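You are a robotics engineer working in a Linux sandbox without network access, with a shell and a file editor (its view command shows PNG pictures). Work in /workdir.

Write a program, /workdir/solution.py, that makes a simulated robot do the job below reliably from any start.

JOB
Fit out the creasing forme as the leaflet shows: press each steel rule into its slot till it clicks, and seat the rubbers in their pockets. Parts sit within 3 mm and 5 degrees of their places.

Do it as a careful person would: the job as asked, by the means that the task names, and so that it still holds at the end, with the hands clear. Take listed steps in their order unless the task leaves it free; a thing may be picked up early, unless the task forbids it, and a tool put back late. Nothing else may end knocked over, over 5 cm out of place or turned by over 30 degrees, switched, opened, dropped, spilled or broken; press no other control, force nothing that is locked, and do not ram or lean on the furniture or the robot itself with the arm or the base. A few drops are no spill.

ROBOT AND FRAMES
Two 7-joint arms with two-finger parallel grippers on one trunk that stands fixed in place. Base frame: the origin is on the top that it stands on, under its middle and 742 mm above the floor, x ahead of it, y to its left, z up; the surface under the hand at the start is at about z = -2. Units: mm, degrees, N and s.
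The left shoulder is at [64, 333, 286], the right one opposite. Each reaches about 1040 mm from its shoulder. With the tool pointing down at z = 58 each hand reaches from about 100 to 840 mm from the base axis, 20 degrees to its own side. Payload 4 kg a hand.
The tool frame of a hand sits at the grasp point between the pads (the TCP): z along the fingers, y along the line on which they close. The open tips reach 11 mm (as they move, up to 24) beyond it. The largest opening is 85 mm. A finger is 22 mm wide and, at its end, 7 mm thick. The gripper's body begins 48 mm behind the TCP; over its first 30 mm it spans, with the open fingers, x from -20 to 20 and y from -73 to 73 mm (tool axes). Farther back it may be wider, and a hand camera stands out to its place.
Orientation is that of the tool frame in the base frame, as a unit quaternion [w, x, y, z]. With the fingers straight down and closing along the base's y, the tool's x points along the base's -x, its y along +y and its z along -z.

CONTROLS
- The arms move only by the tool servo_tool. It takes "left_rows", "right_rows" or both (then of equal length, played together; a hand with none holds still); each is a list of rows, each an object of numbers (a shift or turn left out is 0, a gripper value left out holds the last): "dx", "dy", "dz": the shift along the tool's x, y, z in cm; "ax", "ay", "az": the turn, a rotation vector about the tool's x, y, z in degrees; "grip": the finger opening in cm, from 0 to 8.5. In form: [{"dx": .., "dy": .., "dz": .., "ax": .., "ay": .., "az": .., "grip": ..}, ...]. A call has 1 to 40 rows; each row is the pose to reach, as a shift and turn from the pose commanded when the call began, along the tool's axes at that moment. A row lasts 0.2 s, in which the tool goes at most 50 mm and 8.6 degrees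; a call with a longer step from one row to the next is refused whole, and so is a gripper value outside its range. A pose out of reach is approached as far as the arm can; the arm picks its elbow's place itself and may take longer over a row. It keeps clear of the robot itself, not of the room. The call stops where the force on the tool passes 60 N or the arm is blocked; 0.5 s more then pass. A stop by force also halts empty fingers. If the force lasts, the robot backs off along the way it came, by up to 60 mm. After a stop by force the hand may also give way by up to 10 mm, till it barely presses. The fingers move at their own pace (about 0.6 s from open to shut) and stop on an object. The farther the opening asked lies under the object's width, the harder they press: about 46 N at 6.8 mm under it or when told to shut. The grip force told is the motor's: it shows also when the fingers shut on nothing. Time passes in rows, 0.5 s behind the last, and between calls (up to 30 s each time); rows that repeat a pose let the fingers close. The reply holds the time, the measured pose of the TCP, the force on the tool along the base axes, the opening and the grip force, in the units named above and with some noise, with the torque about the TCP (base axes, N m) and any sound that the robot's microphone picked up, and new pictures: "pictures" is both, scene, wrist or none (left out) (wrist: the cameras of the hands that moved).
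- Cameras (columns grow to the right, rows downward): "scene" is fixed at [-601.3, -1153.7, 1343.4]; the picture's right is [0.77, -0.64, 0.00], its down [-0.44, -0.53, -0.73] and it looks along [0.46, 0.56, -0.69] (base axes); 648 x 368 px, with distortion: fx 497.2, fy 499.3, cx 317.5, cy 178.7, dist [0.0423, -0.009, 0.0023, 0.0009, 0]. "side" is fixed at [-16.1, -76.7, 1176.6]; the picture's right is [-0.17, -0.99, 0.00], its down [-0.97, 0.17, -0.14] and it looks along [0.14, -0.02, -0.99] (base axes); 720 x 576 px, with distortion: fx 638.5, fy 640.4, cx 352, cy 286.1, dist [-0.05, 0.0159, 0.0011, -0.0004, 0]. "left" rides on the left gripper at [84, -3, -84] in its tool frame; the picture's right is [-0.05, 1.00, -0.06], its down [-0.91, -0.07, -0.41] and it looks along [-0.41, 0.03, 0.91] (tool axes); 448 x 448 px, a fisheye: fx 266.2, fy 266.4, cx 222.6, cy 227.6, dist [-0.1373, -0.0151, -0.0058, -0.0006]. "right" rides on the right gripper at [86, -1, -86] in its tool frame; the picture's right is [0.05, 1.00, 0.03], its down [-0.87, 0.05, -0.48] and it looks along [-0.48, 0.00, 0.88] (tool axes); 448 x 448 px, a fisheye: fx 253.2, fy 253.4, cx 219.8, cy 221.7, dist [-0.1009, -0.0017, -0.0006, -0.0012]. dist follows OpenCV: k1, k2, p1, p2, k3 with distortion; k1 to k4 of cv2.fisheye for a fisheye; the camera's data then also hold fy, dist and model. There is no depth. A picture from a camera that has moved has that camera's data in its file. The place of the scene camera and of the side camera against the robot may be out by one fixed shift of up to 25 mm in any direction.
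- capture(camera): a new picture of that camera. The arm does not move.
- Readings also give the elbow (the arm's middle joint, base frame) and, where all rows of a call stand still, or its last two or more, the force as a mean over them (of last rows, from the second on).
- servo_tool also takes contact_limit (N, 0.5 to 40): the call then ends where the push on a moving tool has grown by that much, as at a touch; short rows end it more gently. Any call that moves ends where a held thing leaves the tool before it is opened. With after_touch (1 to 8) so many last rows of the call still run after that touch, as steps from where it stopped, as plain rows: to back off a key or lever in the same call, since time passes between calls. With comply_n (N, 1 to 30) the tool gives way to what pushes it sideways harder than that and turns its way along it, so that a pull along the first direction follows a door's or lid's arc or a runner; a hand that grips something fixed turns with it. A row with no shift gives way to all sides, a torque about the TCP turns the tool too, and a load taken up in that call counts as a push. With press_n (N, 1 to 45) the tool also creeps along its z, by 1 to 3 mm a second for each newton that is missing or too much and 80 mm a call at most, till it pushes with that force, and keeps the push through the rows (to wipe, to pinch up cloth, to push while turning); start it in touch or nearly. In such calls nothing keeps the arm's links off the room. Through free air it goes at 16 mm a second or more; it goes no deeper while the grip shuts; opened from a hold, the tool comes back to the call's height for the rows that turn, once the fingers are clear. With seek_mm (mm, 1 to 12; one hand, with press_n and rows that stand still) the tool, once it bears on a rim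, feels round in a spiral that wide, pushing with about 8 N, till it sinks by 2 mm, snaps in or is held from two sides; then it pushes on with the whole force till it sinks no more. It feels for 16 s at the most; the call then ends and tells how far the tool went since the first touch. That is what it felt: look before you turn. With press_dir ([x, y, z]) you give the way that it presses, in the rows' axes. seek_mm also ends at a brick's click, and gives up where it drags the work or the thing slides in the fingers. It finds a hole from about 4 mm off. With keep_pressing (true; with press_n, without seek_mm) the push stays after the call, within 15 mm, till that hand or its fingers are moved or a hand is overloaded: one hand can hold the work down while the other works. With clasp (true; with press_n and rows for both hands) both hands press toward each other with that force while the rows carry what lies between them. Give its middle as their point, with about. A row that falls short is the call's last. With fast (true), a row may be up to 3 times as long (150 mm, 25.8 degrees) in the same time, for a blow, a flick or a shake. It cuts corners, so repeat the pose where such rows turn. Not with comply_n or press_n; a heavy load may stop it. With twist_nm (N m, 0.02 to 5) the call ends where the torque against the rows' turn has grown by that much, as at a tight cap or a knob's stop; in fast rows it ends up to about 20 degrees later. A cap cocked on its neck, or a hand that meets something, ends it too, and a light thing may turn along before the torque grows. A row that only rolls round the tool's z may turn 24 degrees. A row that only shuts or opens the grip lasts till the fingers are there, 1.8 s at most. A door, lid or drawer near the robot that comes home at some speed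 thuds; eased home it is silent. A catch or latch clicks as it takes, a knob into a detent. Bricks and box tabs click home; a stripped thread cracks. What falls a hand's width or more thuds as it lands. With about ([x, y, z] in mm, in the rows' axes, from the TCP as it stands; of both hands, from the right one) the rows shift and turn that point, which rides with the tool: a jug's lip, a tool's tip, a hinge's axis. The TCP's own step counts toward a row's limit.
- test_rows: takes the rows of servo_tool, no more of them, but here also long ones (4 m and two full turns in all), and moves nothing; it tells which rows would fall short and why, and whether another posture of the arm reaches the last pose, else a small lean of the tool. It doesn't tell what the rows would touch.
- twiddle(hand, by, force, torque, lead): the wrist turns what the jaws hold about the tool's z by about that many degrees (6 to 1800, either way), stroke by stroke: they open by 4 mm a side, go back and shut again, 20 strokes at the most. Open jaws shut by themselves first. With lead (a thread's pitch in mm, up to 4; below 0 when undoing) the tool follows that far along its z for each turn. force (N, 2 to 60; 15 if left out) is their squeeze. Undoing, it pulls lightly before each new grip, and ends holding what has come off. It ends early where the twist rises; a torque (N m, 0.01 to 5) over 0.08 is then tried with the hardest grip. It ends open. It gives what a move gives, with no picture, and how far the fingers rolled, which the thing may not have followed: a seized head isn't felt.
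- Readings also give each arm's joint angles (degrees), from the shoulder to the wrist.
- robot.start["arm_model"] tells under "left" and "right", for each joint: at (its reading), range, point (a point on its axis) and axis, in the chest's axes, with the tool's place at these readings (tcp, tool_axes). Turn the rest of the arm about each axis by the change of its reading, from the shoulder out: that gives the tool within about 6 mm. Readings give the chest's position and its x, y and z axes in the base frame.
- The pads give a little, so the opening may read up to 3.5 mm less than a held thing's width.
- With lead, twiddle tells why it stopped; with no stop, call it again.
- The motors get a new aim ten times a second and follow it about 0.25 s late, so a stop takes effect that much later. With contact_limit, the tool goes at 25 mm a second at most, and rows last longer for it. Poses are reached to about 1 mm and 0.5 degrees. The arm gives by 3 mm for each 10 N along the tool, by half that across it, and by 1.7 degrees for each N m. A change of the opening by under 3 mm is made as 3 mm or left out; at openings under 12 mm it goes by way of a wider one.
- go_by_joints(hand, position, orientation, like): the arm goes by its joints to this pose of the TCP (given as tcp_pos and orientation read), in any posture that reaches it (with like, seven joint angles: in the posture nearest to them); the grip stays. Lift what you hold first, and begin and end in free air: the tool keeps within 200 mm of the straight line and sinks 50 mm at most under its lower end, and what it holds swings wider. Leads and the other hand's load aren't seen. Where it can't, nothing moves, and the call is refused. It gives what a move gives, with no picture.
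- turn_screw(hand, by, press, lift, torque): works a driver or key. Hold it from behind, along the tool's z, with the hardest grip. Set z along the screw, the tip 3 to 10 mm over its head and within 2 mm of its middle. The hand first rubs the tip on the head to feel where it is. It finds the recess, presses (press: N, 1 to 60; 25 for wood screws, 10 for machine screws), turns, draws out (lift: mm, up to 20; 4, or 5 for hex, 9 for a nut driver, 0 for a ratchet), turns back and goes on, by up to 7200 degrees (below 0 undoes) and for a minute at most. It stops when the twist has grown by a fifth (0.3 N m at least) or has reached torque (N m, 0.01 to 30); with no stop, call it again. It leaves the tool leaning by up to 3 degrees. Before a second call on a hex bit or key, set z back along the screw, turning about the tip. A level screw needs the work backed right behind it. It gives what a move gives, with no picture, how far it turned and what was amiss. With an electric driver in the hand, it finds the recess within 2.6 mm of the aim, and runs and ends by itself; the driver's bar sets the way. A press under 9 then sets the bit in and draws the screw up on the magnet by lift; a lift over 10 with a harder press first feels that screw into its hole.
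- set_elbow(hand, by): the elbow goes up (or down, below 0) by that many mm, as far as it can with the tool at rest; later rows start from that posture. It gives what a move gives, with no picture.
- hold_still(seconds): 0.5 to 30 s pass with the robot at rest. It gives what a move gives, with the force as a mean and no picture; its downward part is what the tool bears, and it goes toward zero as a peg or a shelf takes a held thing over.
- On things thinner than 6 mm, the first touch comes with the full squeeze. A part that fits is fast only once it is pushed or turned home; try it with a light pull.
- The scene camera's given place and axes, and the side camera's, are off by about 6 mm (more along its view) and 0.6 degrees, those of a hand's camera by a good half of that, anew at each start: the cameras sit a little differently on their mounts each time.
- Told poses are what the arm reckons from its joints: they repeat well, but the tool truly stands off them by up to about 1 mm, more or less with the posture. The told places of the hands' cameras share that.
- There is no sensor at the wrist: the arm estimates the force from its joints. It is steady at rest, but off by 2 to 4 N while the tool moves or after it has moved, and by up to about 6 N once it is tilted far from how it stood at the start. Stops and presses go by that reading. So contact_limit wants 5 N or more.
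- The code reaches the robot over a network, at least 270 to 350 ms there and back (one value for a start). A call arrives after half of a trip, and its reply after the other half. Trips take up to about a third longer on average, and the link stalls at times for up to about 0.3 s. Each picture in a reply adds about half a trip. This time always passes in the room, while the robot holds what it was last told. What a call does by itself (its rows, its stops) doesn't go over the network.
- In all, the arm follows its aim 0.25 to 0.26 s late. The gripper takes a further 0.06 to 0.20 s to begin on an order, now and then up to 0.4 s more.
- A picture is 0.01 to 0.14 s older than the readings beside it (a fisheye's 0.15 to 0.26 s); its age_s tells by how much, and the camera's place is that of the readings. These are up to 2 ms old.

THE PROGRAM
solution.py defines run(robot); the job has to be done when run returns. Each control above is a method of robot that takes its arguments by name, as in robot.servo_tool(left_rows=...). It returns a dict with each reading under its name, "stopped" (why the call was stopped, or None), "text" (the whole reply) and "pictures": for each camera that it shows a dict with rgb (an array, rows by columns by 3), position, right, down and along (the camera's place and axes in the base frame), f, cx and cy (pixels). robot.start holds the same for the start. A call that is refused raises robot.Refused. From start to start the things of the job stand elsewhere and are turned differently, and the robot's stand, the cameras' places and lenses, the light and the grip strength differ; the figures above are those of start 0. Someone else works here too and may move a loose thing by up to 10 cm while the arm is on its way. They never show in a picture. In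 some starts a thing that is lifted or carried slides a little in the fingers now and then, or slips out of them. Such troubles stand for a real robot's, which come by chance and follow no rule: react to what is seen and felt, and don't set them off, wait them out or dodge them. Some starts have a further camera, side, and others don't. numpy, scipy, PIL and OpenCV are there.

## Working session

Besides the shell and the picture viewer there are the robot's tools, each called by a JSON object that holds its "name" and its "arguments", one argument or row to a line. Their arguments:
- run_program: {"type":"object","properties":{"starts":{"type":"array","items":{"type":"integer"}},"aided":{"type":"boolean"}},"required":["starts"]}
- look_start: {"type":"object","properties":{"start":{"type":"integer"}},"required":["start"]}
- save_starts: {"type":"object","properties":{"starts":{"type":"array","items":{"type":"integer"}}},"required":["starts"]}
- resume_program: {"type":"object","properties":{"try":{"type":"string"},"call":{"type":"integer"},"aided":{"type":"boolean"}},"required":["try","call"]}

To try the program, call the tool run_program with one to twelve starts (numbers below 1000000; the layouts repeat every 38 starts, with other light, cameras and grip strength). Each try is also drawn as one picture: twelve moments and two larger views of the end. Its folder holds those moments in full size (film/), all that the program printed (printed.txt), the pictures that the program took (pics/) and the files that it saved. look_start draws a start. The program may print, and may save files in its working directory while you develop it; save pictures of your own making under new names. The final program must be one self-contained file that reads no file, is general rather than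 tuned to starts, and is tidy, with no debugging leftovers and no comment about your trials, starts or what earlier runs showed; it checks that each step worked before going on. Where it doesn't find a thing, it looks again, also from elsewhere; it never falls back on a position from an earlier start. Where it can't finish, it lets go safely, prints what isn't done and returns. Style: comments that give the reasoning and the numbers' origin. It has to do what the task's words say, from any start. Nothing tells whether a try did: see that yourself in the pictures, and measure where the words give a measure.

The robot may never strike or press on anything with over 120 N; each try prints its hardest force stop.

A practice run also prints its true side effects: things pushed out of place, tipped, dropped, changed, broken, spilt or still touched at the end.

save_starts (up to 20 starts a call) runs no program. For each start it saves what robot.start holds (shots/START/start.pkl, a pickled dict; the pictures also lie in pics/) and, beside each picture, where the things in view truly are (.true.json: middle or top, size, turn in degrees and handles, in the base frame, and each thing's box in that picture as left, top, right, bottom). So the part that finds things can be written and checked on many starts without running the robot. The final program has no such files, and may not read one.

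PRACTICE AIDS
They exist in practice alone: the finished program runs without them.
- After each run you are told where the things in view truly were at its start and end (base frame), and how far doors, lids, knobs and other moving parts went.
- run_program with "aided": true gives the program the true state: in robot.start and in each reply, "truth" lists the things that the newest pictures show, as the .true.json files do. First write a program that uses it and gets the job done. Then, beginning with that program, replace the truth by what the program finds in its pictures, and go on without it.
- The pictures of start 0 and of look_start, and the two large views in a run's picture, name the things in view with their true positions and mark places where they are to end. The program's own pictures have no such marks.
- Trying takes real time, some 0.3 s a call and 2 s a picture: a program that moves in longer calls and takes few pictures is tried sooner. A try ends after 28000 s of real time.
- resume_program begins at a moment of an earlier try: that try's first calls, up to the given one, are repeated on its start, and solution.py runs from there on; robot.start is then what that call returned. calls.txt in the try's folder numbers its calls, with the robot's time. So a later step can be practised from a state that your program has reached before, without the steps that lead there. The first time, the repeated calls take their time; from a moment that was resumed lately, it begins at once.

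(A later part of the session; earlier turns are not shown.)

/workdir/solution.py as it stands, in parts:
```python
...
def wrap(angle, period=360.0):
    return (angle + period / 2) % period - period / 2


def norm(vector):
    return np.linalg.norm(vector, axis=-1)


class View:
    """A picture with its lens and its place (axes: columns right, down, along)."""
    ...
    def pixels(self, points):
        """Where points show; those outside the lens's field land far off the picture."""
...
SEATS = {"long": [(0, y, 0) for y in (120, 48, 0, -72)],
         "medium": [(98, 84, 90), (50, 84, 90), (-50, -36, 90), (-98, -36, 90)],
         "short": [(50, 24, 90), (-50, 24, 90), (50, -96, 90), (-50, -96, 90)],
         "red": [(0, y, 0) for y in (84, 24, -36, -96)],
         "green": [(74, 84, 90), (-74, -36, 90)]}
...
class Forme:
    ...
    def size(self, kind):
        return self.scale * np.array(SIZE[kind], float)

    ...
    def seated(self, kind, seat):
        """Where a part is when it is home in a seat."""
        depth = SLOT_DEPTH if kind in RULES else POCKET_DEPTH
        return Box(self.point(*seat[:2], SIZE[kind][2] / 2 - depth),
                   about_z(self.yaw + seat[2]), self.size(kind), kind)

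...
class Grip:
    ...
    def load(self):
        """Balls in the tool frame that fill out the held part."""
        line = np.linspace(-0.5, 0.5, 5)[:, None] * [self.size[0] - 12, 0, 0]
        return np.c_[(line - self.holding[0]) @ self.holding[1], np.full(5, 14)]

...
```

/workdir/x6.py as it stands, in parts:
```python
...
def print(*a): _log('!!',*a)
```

{"name": "run_program", "arguments": {
  "starts": [28,29,30,31,32,33,34,35,36,37],
  "aided": false
}}

```text
start 28: the program ran to its end; ended at 1069 s after 454 calls; force stops 0; side effects: none; picture: runs/035_start28/film.png
truly, at the start (base frame, mm): ejection rubber middle [388.0, -222.0, 0.0], turned -115.0 degrees; ejection rubber middle [540.0, 196.0, 0.0], turned -14.0 degrees; ejection rubber middle [471.0, -204.0, 0.0], turned 42.0 degrees; ejection rubber middle [370.0, 452.0, 0.0], turned -174.0 degrees; ejection rubber middle [453.0, 284.0, 0.0], turned -45.0 degrees; ejection rubber middle [178.0, 23.0, 0.0], turned -172.0 degrees; long creasing rule middle [269.0, 332.0, 12.0], turned 52.0 degrees; long creasing rule middle [248.0, 304.0, 12.0], turned 52.0 degrees; long creasing rule middle [226.0, 276.0, 12.0], turned 52.0 degrees; long creasing rule middle [204.0, 248.0, 12.0], turned 52.0 degrees; medium creasing rule middle [197.0, -238.0, 12.0], turned 104.0 degrees; medium creasing rule middle [234.0, -228.0, 12.0], turned 104.0 degrees; medium creasing rule middle [270.0, -219.0, 12.0], turned 104.0 degrees; medium creasing rule middle [307.0, -210.0, 12.0], turned 104.0 degrees; short creasing rule middle [219.0, -325.0, 12.0], turned 104.0 degrees; short creasing rule middle [256.0, -316.0, 12.0], turned 104.0 degrees
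truly, at the end (base frame, mm): ejection rubber middle [362.0, -33.0, 16.0], turned -95.0 degrees; ejection rubber middle [367.0, 30.0, 16.0], turned -95.0 degrees; ejection rubber middle [356.0, -96.0, 16.0], turned 84.0 degrees; ejection rubber middle [372.0, 92.0, 16.0], turned 85.0 degrees; ejection rubber middle [284.0, -26.0, 16.0], turned -95.0 degrees; ejection rubber middle [450.0, 86.0, 16.0], turned -95.0 degrees; long creasing rule middle [376.0, 130.0, 11.0], turned 85.0 degrees; long creasing rule middle [365.0, 5.0, 11.0], turned 85.0 degrees; long creasing rule middle [369.0, 55.0, 11.0], turned 85.0 degrees; long creasing rule middle [358.0, -70.0, 11.0], turned 85.0 degrees; medium creasing rule middle [259.0, -23.0, 11.0], turned 85.0 degrees; medium creasing rule middle [425.0, 88.0, 11.0], turned 85.0 degrees; medium creasing rule middle [475.0, 83.0, 11.0], turned 85.0 degrees; medium creasing rule middle [309.0, -28.0, 11.0], turned 85.0 degrees; short creasing rule middle [315.0, 35.0, 11.0], turned 85.0 degrees; short creasing rule middle [419.0, 25.0, 11.0], turned 85.0 degrees
Setback with a red rubber: the hand met something on its way
All rules are clicked in and all rubbers seated.

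start 29: the program ran to its end; ended at 1042 s after 445 calls; force stops 0; side effects: none; picture: runs/035_start29/film.png
truly, at the start (base frame, mm): ejection rubber middle [471.0, 314.0, 0.0], turned 68.0 degrees; ejection rubber middle [547.0, 416.0, 0.0], turned 137.0 degrees; ejection rubber middle [244.0, 438.0, 0.0], turned 64.0 degrees; ejection rubber middle [439.0, 399.0, 0.0], turned 73.0 degrees; ejection rubber middle [117.0, -223.0, 0.0], turned 161.0 degrees; ejection rubber middle [399.0, -171.0, 0.0], turned 99.0 degrees; long creasing rule middle [268.0, 382.0, 11.0], turned 86.0 degrees; long creasing rule middle [266.0, 346.0, 11.0], turned 86.0 degrees; long creasing rule middle [264.0, 310.0, 11.0], turned 86.0 degrees; long creasing rule middle [262.0, 274.0, 11.0], turned 86.0 degrees; medium creasing rule middle [222.0, -180.0, 11.0], turned 67.0 degrees; medium creasing rule middle [258.0, -195.0, 11.0], turned 67.0 degrees; medium creasing rule middle [293.0, -210.0, 11.0], turned 67.0 degrees; medium creasing rule middle [328.0, -225.0, 11.0], turned 67.0 degrees; short creasing rule middle [186.0, -263.0, 11.0], turned 67.0 degrees; short creasing rule middle [221.0, -279.0, 11.0], turned 67.0 degrees
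truly, at the end (base frame, mm): ejection rubber middle [328.0, -3.0, 16.0], turned -93.0 degrees; ejection rubber middle [332.0, 60.0, 16.0], turned 87.0 degrees; ejection rubber middle [325.0, -67.0, 16.0], turned -93.0 degrees; ejection rubber middle [334.0, 124.0, 16.0], turned -93.0 degrees; ejection rubber middle [250.0, 1.0, 16.0], turned 87.0 degrees; ejection rubber middle [414.0, 120.0, 16.0], turned 87.0 degrees; long creasing rule middle [327.0, -42.0, 11.0], turned -93.0 degrees; long creasing rule middle [336.0, 162.0, 11.0], turned 87.0 degrees; long creasing rule middle [333.0, 86.0, 11.0], turned 87.0 degrees; long creasing rule middle [330.0, 35.0, 11.0], turned 87.0 degrees; medium creasing rule middle [225.0, 2.0, 11.0], turned 87.0 degrees; medium creasing rule middle [388.0, 121.0, 11.0], turned 87.0 degrees; medium creasing rule middle [276.0, -1.0, 11.0], turned 87.0 degrees; medium creasing rule middle [439.0, 119.0, 11.0], turned 87.0 degrees; short creasing rule middle [385.0, 58.0, 11.0], turned 87.0 degrees; short creasing rule middle [279.0, 63.0, 11.0], turned 87.0 degrees
All rules are clicked in and all rubbers seated.

start 30: the program ran to its end; ended at 1415 s after 573 calls; force stops 0; side effects: none; picture: runs/035_start30/film.png
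truly, at the start (base frame, mm): ejection rubber middle [168.0, 279.0, 3.0], turned -158.0 degrees; ejection rubber middle [455.0, -491.0, 3.0], turned 101.0 degrees; ejection rubber middle [495.0, -164.0, 3.0], turned -177.0 degrees; ejection rubber middle [327.0, 309.0, 3.0], turned 23.0 degrees; ejection rubber middle [115.0, -70.0, 3.0], turned 111.0 degrees; ejection rubber middle [441.0, 111.0, 3.0], turned 75.0 degrees; long creasing rule middle [297.0, 240.0, 14.0], turned 66.0 degrees; long creasing rule middle [283.0, 208.0, 14.0], turned 66.0 degrees; long creasing rule middle [269.0, 176.0, 14.0], turned 66.0 degrees; long creasing rule middle [255.0, 144.0, 14.0], turned 66.0 degrees; medium creasing rule middle [223.0, -349.0, 14.0], turned 47.0 degrees; medium creasing rule middle [250.0, -374.0, 14.0], turned 47.0 degrees; medium creasing rule middle [277.0, -399.0, 14.0], turned 47.0 degrees; medium creasing rule middle [305.0, -425.0, 14.0], turned 47.0 degrees; short creasing rule middle [163.0, -414.0, 14.0], turned 47.0 degrees; short creasing rule middle [190.0, -439.0, 14.0], turned 47.0 degrees
truly, at the end (base frame, mm): ejection rubber middle [356.0, -11.0, 18.0], turned -92.0 degrees; ejection rubber middle [349.0, -196.0, 18.0], turned -92.0 degrees; ejection rubber middle [351.0, -135.0, 18.0], turned -93.0 degrees; ejection rubber middle [353.0, -72.0, 18.0], turned -92.0 degrees; ejection rubber middle [275.0, -132.0, 18.0], turned 88.0 degrees; ejection rubber middle [432.0, -13.0, 18.0], turned 87.0 degrees; long creasing rule middle [357.0, 27.0, 13.0], turned 88.0 degrees; long creasing rule middle [354.0, -48.0, 13.0], turned 88.0 degrees; long creasing rule middle [352.0, -97.0, 13.0], turned 88.0 degrees; long creasing rule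 middle [349.0, -171.0, 13.0], turned -92.0 degrees; medium creasing rule middle [250.0, -130.0, 13.0], turned 88.0 degrees; medium creasing rule middle [456.0, -14.0, 13.0], turned 88.0 degrees; medium creasing rule middle [299.0, -132.0, 13.0], turned 88.0 degrees; medium creasing rule middle [407.0, -13.0, 13.0], turned 88.0 degrees; short creasing rule middle [302.0, -70.0, 13.0], turned -92.0 degrees; short creasing rule middle [405.0, -74.0, 13.0], turned 88.0 degrees
Setback with a short rule: a part isn't seen where it was
Setback with a short rule: a part isn't seen where it was
Setback with a short rule: a rule doesn't click, so it is taken to be upside down
Setback with a short rule: a part slipped as it was lifted
All rules are clicked in and all rubbers seated.

start 31: the program ran to its end; ended at 1147 s after 480 calls; force stops 0; side effects: none; picture: runs/035_start31/film.png
truly, at the start (base frame, mm): ejection rubber middle [349.0, 278.0, -1.0], turned -27.0 degrees; ejection rubber middle [504.0, 333.0, -1.0], turned 93.0 degrees; ejection rubber middle [392.0, 223.0, -1.0], turned -101.0 degrees; ejection rubber middle [81.0, 41.0, -1.0], turned -38.0 degrees; ejection rubber middle [420.0, -415.0, -1.0], turned 162.0 degrees; ejection rubber middle [137.0, -120.0, -1.0], turned 121.0 degrees; long creasing rule middle [318.0, -248.0, 10.0], turned 87.0 degrees; long creasing rule middle [317.0, -285.0, 10.0], turned 87.0 degrees; long creasing rule middle [315.0, -321.0, 10.0], turned 87.0 degrees; long creasing rule middle [313.0, -358.0, 10.0], turned 87.0 degrees; medium creasing rule middle [184.0, 336.0, 10.0], turned 82.0 degrees; medium creasing rule middle [222.0, 331.0, 10.0], turned 82.0 degrees; medium creasing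 rule middle [260.0, 325.0, 10.0], turned 82.0 degrees; medium creasing rule middle [298.0, 320.0, 10.0], turned 82.0 degrees; short creasing rule middle [171.0, 245.0, 10.0], turned 82.0 degrees; short creasing rule middle [209.0, 239.0, 10.0], turned 82.0 degrees
truly, at the end (base frame, mm): ejection rubber middle [324.0, 20.0, 15.0], turned -87.0 degrees; ejection rubber middle [331.0, -109.0, 15.0], turned 93.0 degrees; ejection rubber middle [328.0, -44.0, 15.0], turned -87.0 degrees; ejection rubber middle [322.0, 85.0, 15.0], turned -87.0 degrees; ejection rubber middle [400.0, 89.0, 15.0], turned 93.0 degrees; ejection rubber middle [248.0, -48.0, 15.0], turned 93.0 degrees; long creasing rule middle [320.0, 123.0, 10.0], turned 93.0 degrees; long creasing rule middle [323.0, 46.0, 10.0], turned 93.0 degrees; long creasing rule middle [326.0, -5.0, 10.0], turned 93.0 degrees; long creasing rule middle [330.0, -83.0, 10.0], turned 93.0 degrees; medium creasing rule middle [426.0, 90.0, 10.0], turned 93.0 degrees; medium creasing rule middle [223.0, -49.0, 10.0], turned 93.0 degrees; medium creasing rule middle [274.0, -47.0, 10.0], turned 93.0 degrees; medium creasing rule middle [375.0, 87.0, 10.0], turned 93.0 degrees; short creasing rule middle [378.0, 23.0, 10.0], turned 93.0 degrees; short creasing rule middle [277.0, -111.0, 10.0], turned 93.0 degrees
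All rules are clicked in and all rubbers seated.

start 32: the program ran to its end; ended at 1095 s after 471 calls; force stops 0; side effects: none; picture: runs/035_start32/film.png
truly, at the start (base frame, mm): ejection rubber middle [467.0, 138.0, -2.0], turned -99.0 degrees; ejection rubber middle [524.0, -35.0, -2.0], turned -63.0 degrees; ejection rubber middle [539.0, 103.0, -2.0], turned -32.0 degrees; ejection rubber middle [452.0, -359.0, -2.0], turned -170.0 degrees; ejection rubber middle [400.0, 403.0, -2.0], turned 1.0 degrees; ejection rubber middle [512.0, 193.0, -2.0], turned -85.0 degrees; long creasing rule middle [267.0, 256.0, 8.0], turned 52.0 degrees; long creasing rule middle [247.0, 231.0, 8.0], turned 52.0 degrees; long creasing rule middle [227.0, 205.0, 8.0], turned 52.0 degrees; long creasing rule middle [207.0, 180.0, 8.0], turned 52.0 degrees; medium creasing rule middle [199.0, -261.0, 8.0], turned 77.0 degrees; medium creasing rule middle [232.0, -268.0, 8.0], turned 77.0 degrees; medium creasing rule middle [266.0, -275.0, 8.0], turned 77.0 degrees; medium creasing rule middle [299.0, -283.0, 8.0], turned 77.0 degrees; short creasing rule middle [181.0, -340.0, 8.0], turned 77.0 degrees; short creasing rule middle [214.0, -348.0, 8.0], turned 77.0 degrees
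truly, at the end (base frame, mm): ejection rubber middle [369.0, 48.0, 12.0], turned -94.0 degrees; ejection rubber middle [354.0, -122.0, 12.0], turned -95.0 degrees; ejection rubber middle [364.0, -9.0, 12.0], turned -95.0 degrees; ejection rubber middle [359.0, -65.0, 12.0], turned -95.0 degrees; ejection rubber middle [288.0, -59.0, 12.0], turned -95.0 degrees; ejection rubber middle [438.0, 43.0, 12.0], turned -95.0 degrees; long creasing rule middle [371.0, 83.0, 7.0], turned 85.0 degrees; long creasing rule middle [361.0, -31.0, 7.0], turned 85.0 degrees; long creasing rule middle [356.0, -99.0, 7.0], turned -95.0 degrees; long creasing rule middle [365.0, 15.0, 7.0], turned 85.0 degrees; medium creasing rule middle [311.0, -61.0, 7.0], turned 85.0 degrees; medium creasing rule middle [266.0, -57.0, 7.0], turned 85.0 degrees; medium creasing rule middle [415.0, 45.0, 7.0], turned 85.0 degrees; medium creasing rule middle [461.0, 41.0, 7.0], turned 85.0 degrees; short creasing rule middle [401.0, -125.0, 7.0], turned 85.0 degrees; short creasing rule middle [316.0, -4.0, 7.0], turned 85.0 degrees
Setback with a green rubber: the fingers missed a part
All rules are clicked in and all rubbers seated.

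start 33: the program ran to its end; ended at 1109 s after 448 calls; force stops 0; side effects: none; picture: runs/035_start33/film.png
truly, at the start (base frame, mm): ejection rubber middle [42.0, 152.0, 7.0], turned 15.0 degrees; ejection rubber middle [366.0, 253.0, 7.0], turned -122.0 degrees; ejection rubber middle [365.0, 212.0, 7.0], turned 86.0 degrees; ejection rubber middle [422.0, 394.0, 7.0], turned 50.0 degrees; ejection rubber middle [173.0, -211.0, 7.0], turned -76.0 degrees; ejection rubber middle [399.0, -340.0, 7.0], turned -61.0 degrees; long creasing rule middle [227.0, 323.0, 18.0], turned 94.0 degrees; long creasing rule middle [230.0, 288.0, 18.0], turned 94.0 degrees; long creasing rule middle [232.0, 253.0, 18.0], turned 94.0 degrees; long creasing rule middle [235.0, 218.0, 18.0], turned 94.0 degrees; medium creasing rule middle [198.0, -333.0, 18.0], turned 108.0 degrees; medium creasing rule middle [233.0, -322.0, 18.0], turned 108.0 degrees; medium creasing rule middle [268.0, -310.0, 18.0], turned 108.0 degrees; medium creasing rule middle [303.0, -299.0, 18.0], turned 108.0 degrees; short creasing rule middle [225.0, -417.0, 18.0], turned 108.0 degrees; short creasing rule middle [260.0, -406.0, 18.0], turned 108.0 degrees
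truly, at the end (base frame, mm): ejection rubber middle [334.0, -128.0, 22.0], turned -86.0 degrees; ejection rubber middle [324.0, 57.0, 22.0], turned 93.0 degrees; ejection rubber middle [327.0, -5.0, 22.0], turned 93.0 degrees; ejection rubber middle [331.0, -66.0, 22.0], turned -86.0 degrees; ejection rubber middle [255.0, -71.0, 22.0], turned -86.0 degrees; ejection rubber middle [400.0, 61.0, 22.0], turned 93.0 degrees; long creasing rule middle [323.0, 94.0, 17.0], turned 93.0 degrees; long creasing rule middle [327.0, 20.0, 17.0], turned 93.0 degrees; long creasing rule middle [329.0, -29.0, 17.0], turned 93.0 degrees; long creasing rule middle [333.0, -103.0, 17.0], turned 93.0 degrees; medium creasing rule middle [280.0, -69.0, 17.0], turned 93.0 degrees; medium creasing rule middle [425.0, 62.0, 17.0], turned 93.0 degrees; medium creasing rule middle [376.0, 60.0, 17.0], turned 93.0 degrees; medium creasing rule middle [230.0, -72.0, 17.0], turned 93.0 degrees; short creasing rule middle [386.0, -125.0, 17.0], turned 93.0 degrees; short creasing rule middle [276.0, -7.0, 17.0], turned -87.0 degrees
All rules are clicked in and all rubbers seated.

start 34: the program ran to its end; ended at 1130 s after 462 calls; force stops 0; side effects: none; picture: runs/035_start34/film.png
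truly, at the start (base frame, mm): ejection rubber middle [112.0, -110.0, 7.0], turned 90.0 degrees; ejection rubber middle [403.0, 294.0, 7.0], turned 166.0 degrees; ejection rubber middle [305.0, 460.0, 7.0], turned 69.0 degrees; ejection rubber middle [449.0, -306.0, 7.0], turned 101.0 degrees; ejection rubber middle [120.0, 23.0, 7.0], turned 67.0 degrees; ejection rubber middle [293.0, 232.0, 7.0], turned -67.0 degrees; long creasing rule middle [199.0, 350.0, 19.0], turned 85.0 degrees; long creasing rule middle [196.0, 314.0, 19.0], turned 85.0 degrees; long creasing rule middle [193.0, 278.0, 19.0], turned 85.0 degrees; long creasing rule middle [190.0, 242.0, 19.0], turned 85.0 degrees; medium creasing rule middle [185.0, -209.0, 19.0], turned 76.0 degrees; medium creasing rule middle [223.0, -219.0, 19.0], turned 76.0 degrees; medium creasing rule middle [260.0, -228.0, 19.0], turned 76.0 degrees; medium creasing rule middle [297.0, -237.0, 19.0], turned 76.0 degrees; short creasing rule middle [163.0, -299.0, 19.0], turned 76.0 degrees; short creasing rule middle [201.0, -308.0, 19.0], turned 76.0 degrees
truly, at the end (base frame, mm): ejection rubber middle [321.0, -79.0, 23.0], turned 87.0 degrees; ejection rubber middle [327.0, 49.0, 24.0], turned 87.0 degrees; ejection rubber middle [325.0, -15.0, 23.0], turned -92.0 degrees; ejection rubber middle [330.0, 113.0, 23.0], turned -94.0 degrees; ejection rubber middle [245.0, -11.0, 23.0], turned 87.0 degrees; ejection rubber middle [409.0, 108.0, 24.0], turned -93.0 degrees; long creasing rule middle [333.0, 151.0, 18.0], turned 87.0 degrees; long creasing rule middle [329.0, 75.0, 18.0], turned 87.0 degrees; long creasing rule middle [326.0, 23.0, 18.0], turned 87.0 degrees; long creasing rule middle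 [322.0, -53.0, 18.0], turned 87.0 degrees; medium creasing rule middle [384.0, 110.0, 18.0], turned 87.0 degrees; medium creasing rule middle [220.0, -10.0, 18.0], turned 87.0 degrees; medium creasing rule middle [435.0, 108.0, 18.0], turned 87.0 degrees; medium creasing rule middle [271.0, -12.0, 18.0], turned 87.0 degrees; short creasing rule middle [374.0, -82.0, 18.0], turned 87.0 degrees; short creasing rule middle [381.0, 46.0, 18.0], turned 88.0 degrees
All rules are clicked in and all rubbers seated.

start 35: the program ran to its end; ended at 1086 s after 456 calls; force stops 0; side effects: none; picture: runs/035_start35/film.png
truly, at the start (base frame, mm): ejection rubber middle [274.0, 285.0, 2.0], turned -78.0 degrees; ejection rubber middle [461.0, 172.0, 2.0], turned -153.0 degrees; ejection rubber middle [440.0, 90.0, 2.0], turned 48.0 degrees; ejection rubber middle [194.0, -151.0, 2.0], turned -162.0 degrees; ejection rubber middle [173.0, -420.0, 2.0], turned -115.0 degrees; ejection rubber middle [217.0, -343.0, 2.0], turned -97.0 degrees; long creasing rule middle [488.0, -392.0, 14.0], turned 74.0 degrees; long creasing rule middle [478.0, -427.0, 14.0], turned 74.0 degrees; long creasing rule middle [468.0, -462.0, 14.0], turned 74.0 degrees; long creasing rule middle [458.0, -497.0, 14.0], turned 74.0 degrees; medium creasing rule middle [167.0, 186.0, 14.0], turned 78.0 degrees; medium creasing rule middle [205.0, 178.0, 14.0], turned 78.0 degrees; medium creasing rule middle [243.0, 170.0, 14.0], turned 78.0 degrees; medium creasing rule middle [281.0, 162.0, 14.0], turned 78.0 degrees; short creasing rule middle [148.0, 95.0, 14.0], turned 78.0 degrees; short creasing rule middle [186.0, 87.0, 14.0], turned 78.0 degrees
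truly, at the end (base frame, mm): ejection rubber middle [373.0, -59.0, 18.0], turned -83.0 degrees; ejection rubber middle [380.0, -123.0, 18.0], turned 97.0 degrees; ejection rubber middle [388.0, -188.0, 18.0], turned 97.0 degrees; ejection rubber middle [394.0, -252.0, 18.0], turned -84.0 degrees; ejection rubber middle [308.0, -197.0, 18.0], turned -83.0 degrees; ejection rubber middle [452.0, -50.0, 18.0], turned -83.0 degrees; long creasing rule middle [383.0, -149.0, 13.0], turned 97.0 degrees; long creasing rule middle [392.0, -227.0, 13.0], turned 96.0 degrees; long creasing rule middle [368.0, -21.0, 13.0], turned 97.0 degrees; long creasing rule middle [377.0, -98.0, 13.0], turned 97.0 degrees; medium creasing rule middle [426.0, -53.0, 13.0], turned 97.0 degrees; medium creasing rule middle [477.0, -47.0, 13.0], turned 97.0 degrees; medium creasing rule middle [334.0, -194.0, 13.0], turned 97.0 degrees; medium creasing rule middle [282.0, -200.0, 13.0], turned -83.0 degrees; short creasing rule middle [448.0, -246.0, 13.0], turned -83.0 degrees; short creasing rule middle [433.0, -117.0, 13.0], turned 97.0 degrees
All rules are clicked in and all rubbers seated.

start 36: the program ran to its end; ended at 1142 s after 461 calls; force stops 0; side effects: none; picture: runs/035_start36/film.png
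truly, at the start (base frame, mm): ejection rubber middle [424.0, -194.0, -1.0], turned -155.0 degrees; ejection rubber middle [429.0, 279.0, -1.0], turned 102.0 degrees; ejection rubber middle [325.0, 320.0, -1.0], turned -176.0 degrees; ejection rubber middle [226.0, 413.0, -1.0], turned -1.0 degrees; ejection rubber middle [343.0, 419.0, -1.0], turned 153.0 degrees; ejection rubber middle [101.0, -254.0, -1.0], turned -94.0 degrees; long creasing rule middle [326.0, -243.0, 10.0], turned 103.0 degrees; long creasing rule middle [334.0, -277.0, 10.0], turned 103.0 degrees; long creasing rule middle [342.0, -311.0, 10.0], turned 103.0 degrees; long creasing rule middle [350.0, -345.0, 10.0], turned 103.0 degrees; medium creasing rule middle [165.0, 309.0, 10.0], turned 91.0 degrees; medium creasing rule middle [202.0, 310.0, 10.0], turned 91.0 degrees; medium creasing rule middle [238.0, 311.0, 10.0], turned 91.0 degrees; medium creasing rule middle [275.0, 312.0, 10.0], turned 91.0 degrees; short creasing rule middle [167.0, 221.0, 10.0], turned 91.0 degrees; short creasing rule middle [204.0, 222.0, 10.0], turned 91.0 degrees
truly, at the end (base frame, mm): ejection rubber middle [341.0, -88.0, 14.0], turned -83.0 degrees; ejection rubber middle [327.0, 34.0, 14.0], turned 97.0 degrees; ejection rubber middle [334.0, -27.0, 15.0], turned 97.0 degrees; ejection rubber middle [320.0, 96.0, 15.0], turned 97.0 degrees; ejection rubber middle [395.0, 105.0, 14.0], turned 97.0 degrees; ejection rubber middle [259.0, -36.0, 15.0], turned -83.0 degrees; long creasing rule middle [315.0, 132.0, 9.0], turned 97.0 degrees; long creasing rule middle [330.0, 10.0, 9.0], turned 97.0 degrees; long creasing rule middle [339.0, -63.0, 9.0], turned 97.0 degrees; long creasing rule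 middle [324.0, 59.0, 9.0], turned -83.0 degrees; medium creasing rule middle [370.0, 102.0, 9.0], turned 97.0 degrees; medium creasing rule middle [419.0, 108.0, 9.0], turned 97.0 degrees; medium creasing rule middle [235.0, -38.0, 9.0], turned 97.0 degrees; medium creasing rule middle [283.0, -32.0, 9.0], turned 97.0 degrees; short creasing rule middle [378.0, 41.0, 9.0], turned 97.0 degrees; short creasing rule middle [291.0, -93.0, 9.0], turned 97.0 degrees
Setback with a medium rule: a part isn't seen where it was
All rules are clicked in and all rubbers seated.

start 37: the program ran to its end; ended at 1148 s after 476 calls; force stops 0; side effects: none; picture: runs/035_start37/film.png
truly, at the start (base frame, mm): ejection rubber middle [342.0, 341.0, 0.0], turned 71.0 degrees; ejection rubber middle [451.0, 463.0, 0.0], turned 75.0 degrees; ejection rubber middle [400.0, 313.0, 0.0], turned 159.0 degrees; ejection rubber middle [362.0, 419.0, 0.0], turned 68.0 degrees; ejection rubber middle [397.0, -116.0, 0.0], turned -5.0 degrees; ejection rubber middle [456.0, -186.0, 0.0], turned -89.0 degrees; long creasing rule middle [279.0, -229.0, 11.0], turned 116.0 degrees; long creasing rule middle [294.0, -260.0, 11.0], turned 116.0 degrees; long creasing rule middle [310.0, -292.0, 11.0], turned 116.0 degrees; long creasing rule middle [325.0, -323.0, 11.0], turned 116.0 degrees; medium creasing rule middle [141.0, 361.0, 11.0], turned 94.0 degrees; medium creasing rule middle [178.0, 363.0, 11.0], turned 94.0 degrees; medium creasing rule middle [214.0, 366.0, 11.0], turned 94.0 degrees; medium creasing rule middle [251.0, 368.0, 11.0], turned 94.0 degrees; short creasing rule middle [147.0, 272.0, 11.0], turned 94.0 degrees; short creasing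 rule middle [184.0, 275.0, 11.0], turned 94.0 degrees
truly, at the end (base frame, mm): ejection rubber middle [332.0, 137.0, 15.0], turned 95.0 degrees; ejection rubber middle [346.0, -47.0, 15.0], turned -86.0 degrees; ejection rubber middle [336.0, 76.0, 15.0], turned 94.0 degrees; ejection rubber middle [341.0, 15.0, 15.0], turned -86.0 degrees; ejection rubber middle [266.0, 9.0, 15.0], turned -85.0 degrees; ejection rubber middle [407.0, 144.0, 15.0], turned -85.0 degrees; long creasing rule middle [329.0, 175.0, 10.0], turned 94.0 degrees; long creasing rule middle [344.0, -22.0, 10.0], turned 94.0 degrees; long creasing rule middle [338.0, 52.0, 10.0], turned -85.0 degrees; long creasing rule middle [335.0, 101.0, 10.0], turned -86.0 degrees; medium creasing rule middle [383.0, 142.0, 10.0], turned 94.0 degrees; medium creasing rule middle [432.0, 146.0, 10.0], turned 94.0 degrees; medium creasing rule middle [241.0, 7.0, 10.0], turned 95.0 degrees; medium creasing rule middle [290.0, 11.0, 10.0], turned 95.0 degrees; short creasing rule middle [388.0, 80.0, 10.0], turned 94.0 degrees; short creasing rule middle [285.0, 72.0, 10.0], turned 95.0 degrees
All rules are clicked in and all rubbers seated.
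```

View /workdir/runs/035_start30/film.png

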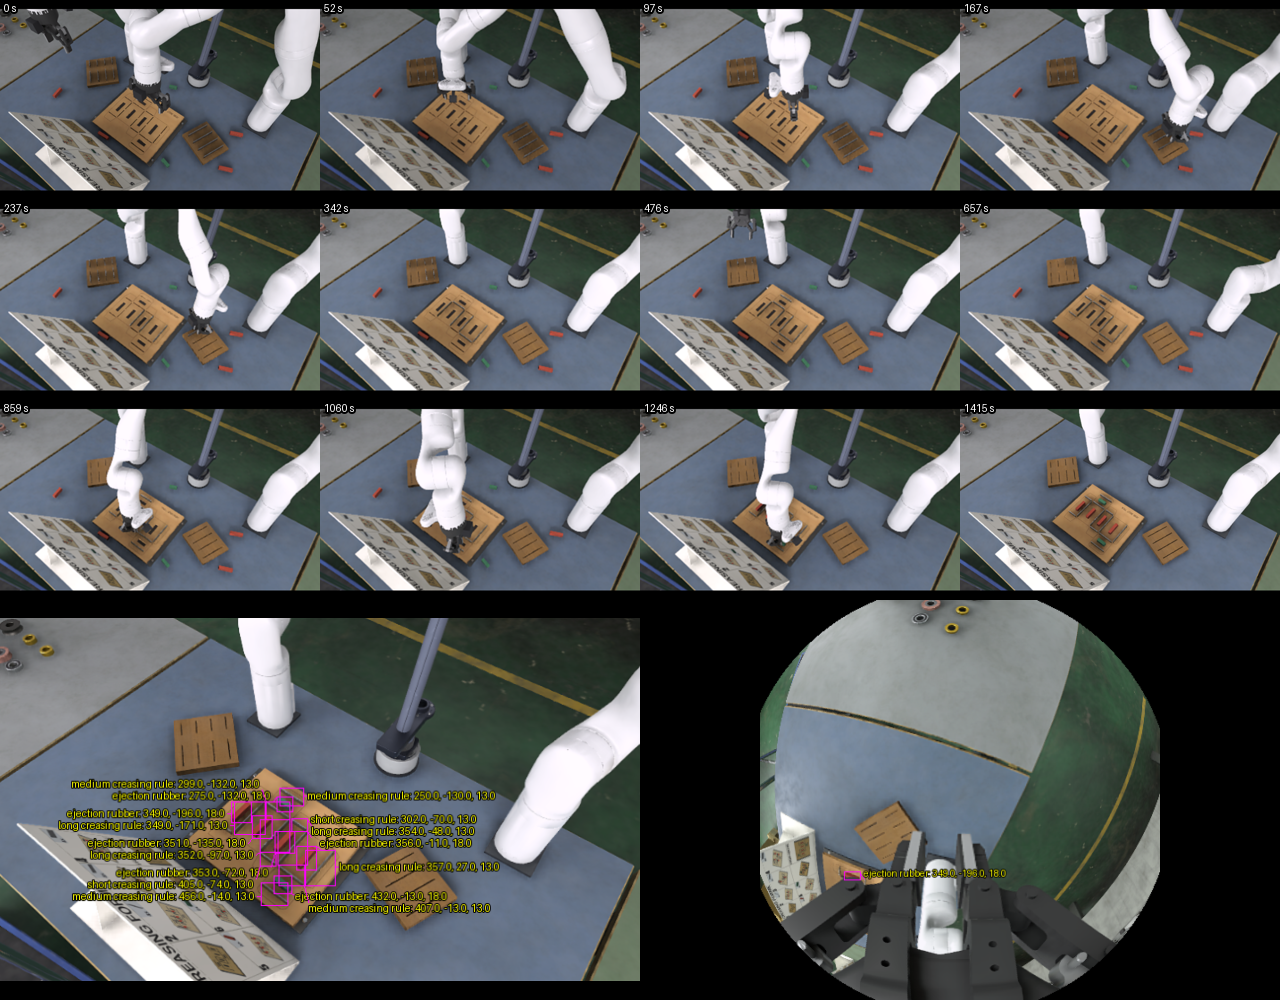

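```bash
cd /workdir && ls runs/035_start30 runs/035_start30/film; ls runs/035_start30/pics | tail -20; ls runs/035_start30/pics | wc -l; cat runs/035_start30/printed.txt; tail -30 runs/035_start30/calls.txt | cut -c1-200
```

```text
runs/035_start30:
calls.txt
film
film.png
pics
printed.txt
solution.py

runs/035_start30/film:
00_0s.png
01_52s.png
02_97s.png
03_167s.png
04_237s.png
05_342s.png
06_476s.png
07_657s.png
08_859s.png
09_1060s.png
10_1246s.png
11_1415s.png
513_right.json
513_right.png
515_right.json
515_right.png
519_right.json
519_right.png
544_right.json
544_right.png
553_right.json
553_right.png
569_left.json
569_left.png
576_left.json
576_left.png
586_left.json
586_left.png
589_left.json
589_left.png
593_left.json
593_left.png
164
Setback with a short rule: a part isn't seen where it was
Setback with a short rule: a part isn't seen where it was
Setback with a short rule: a rule doesn't click, so it is taken to be upside down
Setback with a short rule: a part slipped as it was lifted
All rules are clicked in and all rubbers seated.
544 1348.0 s servo_tool
545 1349.5 s go_by_joints
546 1351.0 s servo_tool
547 1355.1 s servo_tool
548 1356.7 s servo_tool
549 1358.1 s servo_tool
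550 1359.6 s go_by_joints
551 1361.0 s servo_tool
552 1365.2 s servo_tool
553 1366.8 s servo_tool
554 1368.2 s servo_tool
555 1370.9 s go_by_joints
556 1372.3 s servo_tool
557 1376.5 s servo_tool
558 1378.1 s servo_tool
559 1379.6 s servo_tool
560 1384.0 s go_by_joints
561 1385.5 s servo_tool
562 1389.5 s servo_tool
563 1391.2 s servo_tool
564 1392.6 s servo_tool
565 1394.8 s go_by_joints
566 1396.2 s servo_tool
567 1400.6 s servo_tool
568 1402.2 s servo_tool
569 1403.2 s servo_tool
570 1406.1 s go_by_joints
571 1408.9 s go_by_joints
572 1411.8 s go_by_joints
573 1414.8 s go_by_joints
```

```bash
cd /workdir && cat > chk35.py <<'E'
import json,glob,os,numpy as np,cv2
from PIL import Image
import solution as S
from scipy.optimize import least_squares
T={28:"362 -33 16 -95;367 30 16 -95;356 -96 16 84;372 92 16 85;284 -26 16 -95;450 86 16 -95;376 130 11 85;365 5 11 85;369 55 11 85;358 -70 11 85;259 -23 11 85;425 88 11 85;475 83 11 85;309 -28 11 85;315 35 11 85;419 25 11 85",
29:"328 -3 16 -93;332 60 16 87;325 -67 16 -93;334 124 16 -93;250 1 16 87;414 120 16 87;327 -42 11 -93;336 162 11 87;333 86 11 87;330 35 11 87;225 2 11 87;388 121 11 87;276 -1 11 87;439 119 11 87;385 58 11 87;279 63 11 87",
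30:"356 -11 18 -92;349 -196 18 -92;351 -135 18 -93;353 -72 18 -92;275 -132 18 88;432 -13 18 87;357 27 13 88;354 -48 13 88;352 -97 13 88;349 -171 13 -92;250 -130 13 88;456 -14 13 88;299 -132 13 88;407 -13 13 88;302 -70 13 -92;405 -74 13 88",
31:"324 20 15 -87;331 -109 15 93;328 -44 15 -87;322 85 15 -87;400 89 15 93;248 -48 15 93;320 123 10 93;323 46 10 93;326 -5 10 93;330 -83 10 93;426 90 10 93;223 -49 10 93;274 -47 10 93;375 87 10 93;378 23 10 93;277 -111 10 93",
32:"369 48 12 -94;354 -122 12 -95;364 -9 12 -95;359 -65 12 -95;288 -59 12 -95;438 43 12 -95;371 83 7 85;361 -31 7 85;356 -99 7 -95;365 15 7 85;311 -61 7 85;266 -57 7 85;415 45 7 85;461 41 7 85;401 -125 7 85;316 -4 7 85",
33:"334 -128 22 -86;324 57 22 93;327 -5 22 93;331 -66 22 -86;255 -71 22 -86;400 61 22 93;323 94 17 93;327 20 17 93;329 -29 17 93;333 -103 17 93;280 -69 17 93;425 62 17 93;376 60 17 93;230 -72 17 93;386 -125 17 93;276 -7 17 -87",
34:"321 -79 23 87;327 49 24 87;325 -15 23 -92;330 113 23 -94;245 -11 23 87;409 108 24 -93;333 151 18 87;329 75 18 87;326 23 18 87;322 -53 18 87;384 110 18 87;220 -10 18 87;435 108 18 87;271 -12 18 87;374 -82 18 87;381 46 18 88",
35:"373 -59 18 -83;380 -123 18 97;388 -188 18 97;394 -252 18 -84;308 -197 18 -83;452 -50 18 -83;383 -149 13 97;392 -227 13 96;368 -21 13 97;377 -98 13 97;426 -53 13 97;477 -47 13 97;334 -194 13 97;282 -200 13 -83;448 -246 13 -83;433 -117 13 97",
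36:"341 -88 14 -83;327 34 14 97;334 -27 15 97;320 96 15 97;395 105 14 97;259 -36 15 -83;315 132 9 97;330 10 9 97;339 -63 9 97;324 59 9 -83;370 102 9 97;419 108 9 97;235 -38 9 97;283 -32 9 97;378 41 9 97;291 -93 9 97",
37:"332 137 15 95;346 -47 15 -86;336 76 15 94;341 15 15 -86;266 9 15 -85;407 144 15 -85;329 175 10 94;344 -22 10 94;338 52 10 -85;335 101 10 -86;383 142 10 94;432 146 10 94;241 7 10 95;290 11 10 95;388 80 10 94;285 72 10 95"}
K=["red"]*4+["green"]*2+["long"]*4+["medium"]*4+["short"]*2
rows=[]
for st,t in T.items():
    P=np.array([list(map(float,r.split())) for r in t.split(";")])
    yaw=np.median(S.wrap(P[:,3]-90,180))
    o=sorted(P[6:10,:3].tolist(),key=lambda p:p[1])[1]
    def miss(x):
        f=S.Forme(x)
        return np.array([min((p[:3]-f.seated(k,s).centre for s in S.SEATS[k]),key=np.linalg.norm) for p,k in zip(P,K)])
    x=least_squares(lambda x:miss(x).ravel(),[*o,yaw,1.0]).x
    m=miss(x); f=S.Forme(x)
    print(st,"max xy %.1f z %.1f yaw %.1f scale %.3f"%(S.norm(m[:,:2]).max(),abs(m[:,2]).max(),abs(S.wrap(P[:,3]-90-x[3],180)).max(),x[4]))
    fs=sorted(glob.glob(f"runs/035_start{st}/pics/*_[lr]*t.png"),key=lambda n:int(os.path.basename(n).split("_")[0]))[-10:]
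    vs=[]
    for n in fs:
        d=json.load(open(n[:-3]+"json")); d["rgb"]=np.array(Image.open(n).convert("RGB")); vs.append((S.View(d),os.path.basename(n)))
    tiles=[]
    for s in S.SEATS["short"]:
        b=f.seated("short",s)
        listed=min(S.norm(P[14:,:3]-b.centre))<4
        def q(v):
            px=v[0].pixels(b.centre[None])[0]
            if not(40<px[0]<408 and 30<px[1]<225): return -1
            top=b.centre+[0,0,b.size[2]/2]
            a=v[0].pixels(np.array([b.centre,top,b.centre+b.axes[:,0]*10]))
            u,w=a[1]-a[0],a[2]-a[0]
            return abs(u[0]*w[1]-u[1]*w[0])
        v,name=max(vs,key=q)
        c=v.pixels(b.centre[None])[0]; R=45; Z=200/(2*R)
        M=np.array([[Z,0,100-Z*c[0]],[0,Z,100-Z*c[1]]])
        im=cv2.warpAffine(v.rgb,M,(200,200),flags=cv2.INTER_CUBIC).clip(0,255).astype(np.uint8)
        for sg in(1,-1):
            e=[b.centre+[0,0,b.size[2]/2]+sg*b.axes[:,0]*(b.size[0]/2+k) for k in (1.5,6)]
            a=(v.pixels(np.array(e))-c)*Z+100
            cv2.line(im,tuple(map(int,a[0].round())),tuple(map(int,a[1].round())),(0,255,255),1)
        cv2.putText(im,f"{st} {name[:-4]} {'listed' if listed else 'UNLISTED'}",(2,12),0,0.4,(255,255,0),1)
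        tiles.append(im)
    rows.append(np.hstack(tiles))
Image.fromarray(np.hstack([np.vstack(rows[:5]),np.vstack(rows[5:])])).save("v/shorts35.png")
E
python3 chk35.py
```

```text
28 max xy 0.8 z 0.4 yaw 0.9 scale 1.048
29 max xy 0.8 z 0.4 yaw 0.2 scale 1.062
30 max xy 0.9 z 0.3 yaw 0.9 scale 1.031
31 max xy 0.8 z 0.5 yaw 0.1 scale 1.074
32 max xy 1.1 z 0.1 yaw 0.8 scale 0.950
33 max xy 0.8 z 0.3 yaw 0.9 scale 1.029
34 max xy 0.9 z 0.6 yaw 1.1 scale 1.066
35 max xy 0.7 z 0.5 yaw 0.6 scale 1.079
36 max xy 0.8 z 0.5 yaw 0.1 scale 1.025
37 max xy 0.8 z 0.3 yaw 0.5 scale 1.027
```

View /workdir/v/shorts35.png

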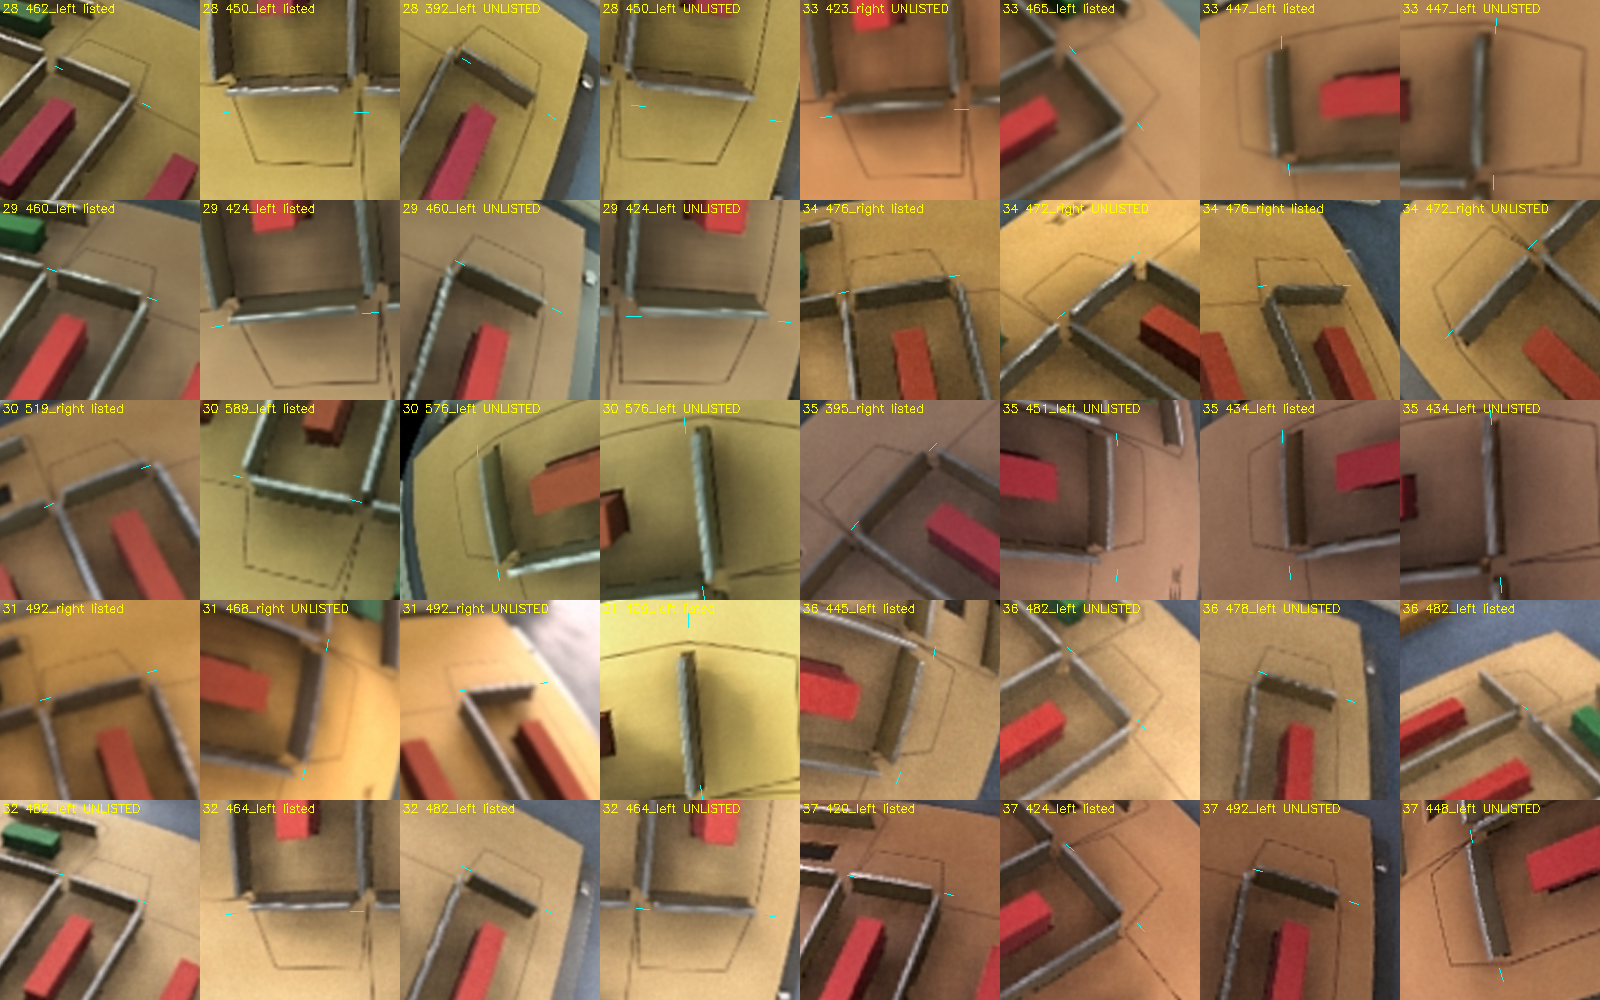

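```bash
cd /workdir && cat > ls35.py <<'E'
import sys,json,glob,os,numpy as np
st=sys.argv[1]; a,b=map(int,sys.argv[2:4])
fs=sorted(glob.glob(f"runs/035_start{st}/pics/*.json"),key=lambda n:int(os.path.basename(n).split("_")[0]))
out=[]
for n in fs:
    k=int(os.path.basename(n).split("_")[0])
    if a<=k<=b:
        d=json.load(open(n)); nm=os.path.basename(n)[:-5]
        out.append(nm+("" if "s" in nm.split("_")[1][:1] else str(np.round(d["position"]).astype(int).tolist()).replace(" ","")))
print(" ".join(out))
E
python3 ls35.py 30 150 440; echo; python3 ls35.py 28 270 420; echo; python3 ls35.py 32 380 480; echo; python3 ls35.py 36 100 220; head -5 runs/035_start30/calls.txt; grep -v -E "s (servo_tool|go_by_joints|capture|hold_still)$" runs/035_start30/calls.txt | head
```

```text
159_right[262,-465,195] 166_right[401,-72,194] 183_left[205,-412,200] 191_left[448,-72,198] 202_left[278,-295,186] 210_left[259,-53,185] 222_left[218,-449,217] 232_right[212,-475,225] 235_right[110,-523,194] 237_right[215,-581,193] 240_right[232,-450,212] 248_right[404,-177,210] 258_right[212,-516,205] 266_right[292,-234,204] 283_left[143,-421,216] 288_left[157,-407,230] 290_left[256,-358,197] 292_left[191,-272,197] 297_left[-36,-246,197] 301_left[182,-229,197] 309_right[236,-561,225] 311_right[132,-594,194] 313_right[227,-666,193] 320_left[229,-348,173] 327_left[292,-164,171] 337_left[156,-461,210] 345_left[397,-112,208] 377_right[406,-90,225] 379_right[436,-191,193] 384_right[291,-71,193] 389_right[412,4,180] 399_right[406,-75,225] 401_right[440,-176,193] 406_right[307,-12,193] 416_left[396,-152,186] 423_left[395,-152,185] 433_left[420,-162,166]

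275_left[413,-54,179] 286_left[240,-401,181] 293_left[309,-45,180] 304_left[523,-264,164] 312_left[436,-102,179] 317_left[352,-94,204] 319_left[258,-120,175] 325_left[374,5,176] 330_left[362,531,164] 337_left[452,86,180] 348_left[460,-255,164] 356_left[441,-39,179] 372_left[559,274,164] 379_left[446,23,179] 390_left[361,6,254] 392_left[248,-44,219] 397_left[369,132,218]

381_right[356,-30,259] 383_right[409,-148,225] 388_right[251,28,225] 413_right[428,181,165] 420_right[352,44,179] 433_left[316,402,165] 440_left[401,403,207] 442_left[387,303,180] 444_left[484,348,179] 447_left[462,396,207] 449_left[442,296,179] 452_left[544,337,179] 457_left[465,478,164] 464_left[373,-66,177] 480_left[362,-31,256]

101_left[415,-54,177] 111_left[410,-260,178] 119_left[407,18,177] 131_left[401,-227,179] 139_left[392,140,177] 156_right[169,296,214] 162_right[211,278,217] 165_right[266,266,194] 167_right[269,335,199] 172_right[163,201,152] 180_right[379,-7,151] 191_right[204,389,182] 198_right[414,186,180] 208_right[278,390,182] 217_right[278,48,181]
1 1.5 s servo_tool
2 2.7 s servo_tool
3 11.9 s go_by_joints
4 19.1 s go_by_joints
5 19.4 s capture
```

```bash
cd /workdir && cat > sh35.py <<'E'
import sys,numpy as np,cv2
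from PIL import Image
out=sys.argv[1]; tiles=[]
for a in sys.argv[2:]:
    st,ns=a.split(":")
    for n in ns.split(","):
        im=np.array(Image.open(f"runs/035_start{st}/pics/{n}.png").convert("RGB"))[20:300,60:388]
        im=cv2.resize(im,(394,336),interpolation=cv2.INTER_CUBIC)
        cv2.putText(im,f"{st} {n}",(2,14),0,0.5,(255,255,0),1); tiles.append(im)
while len(tiles)%4: tiles.append(tiles[0]*0)
Image.fromarray(np.vstack([np.hstack(tiles[i:i+4]) for i in range(0,len(tiles),4)])).save(out)
E
python3 sh35.py v/s30.png 30:222_left,232_right,240_right,258_right,283_left,288_left,320_left,327_left,337_left,345_left,377_right,389_right,399_right,416_left,423_left,433_left
python3 sh35.py v/s_other.png 28:304_left,312_left,317_left,319_left 32:433_left,440_left,447_left,457_left 36:156_right,162_right,165_right,172_right
```

```text
(no output)
```

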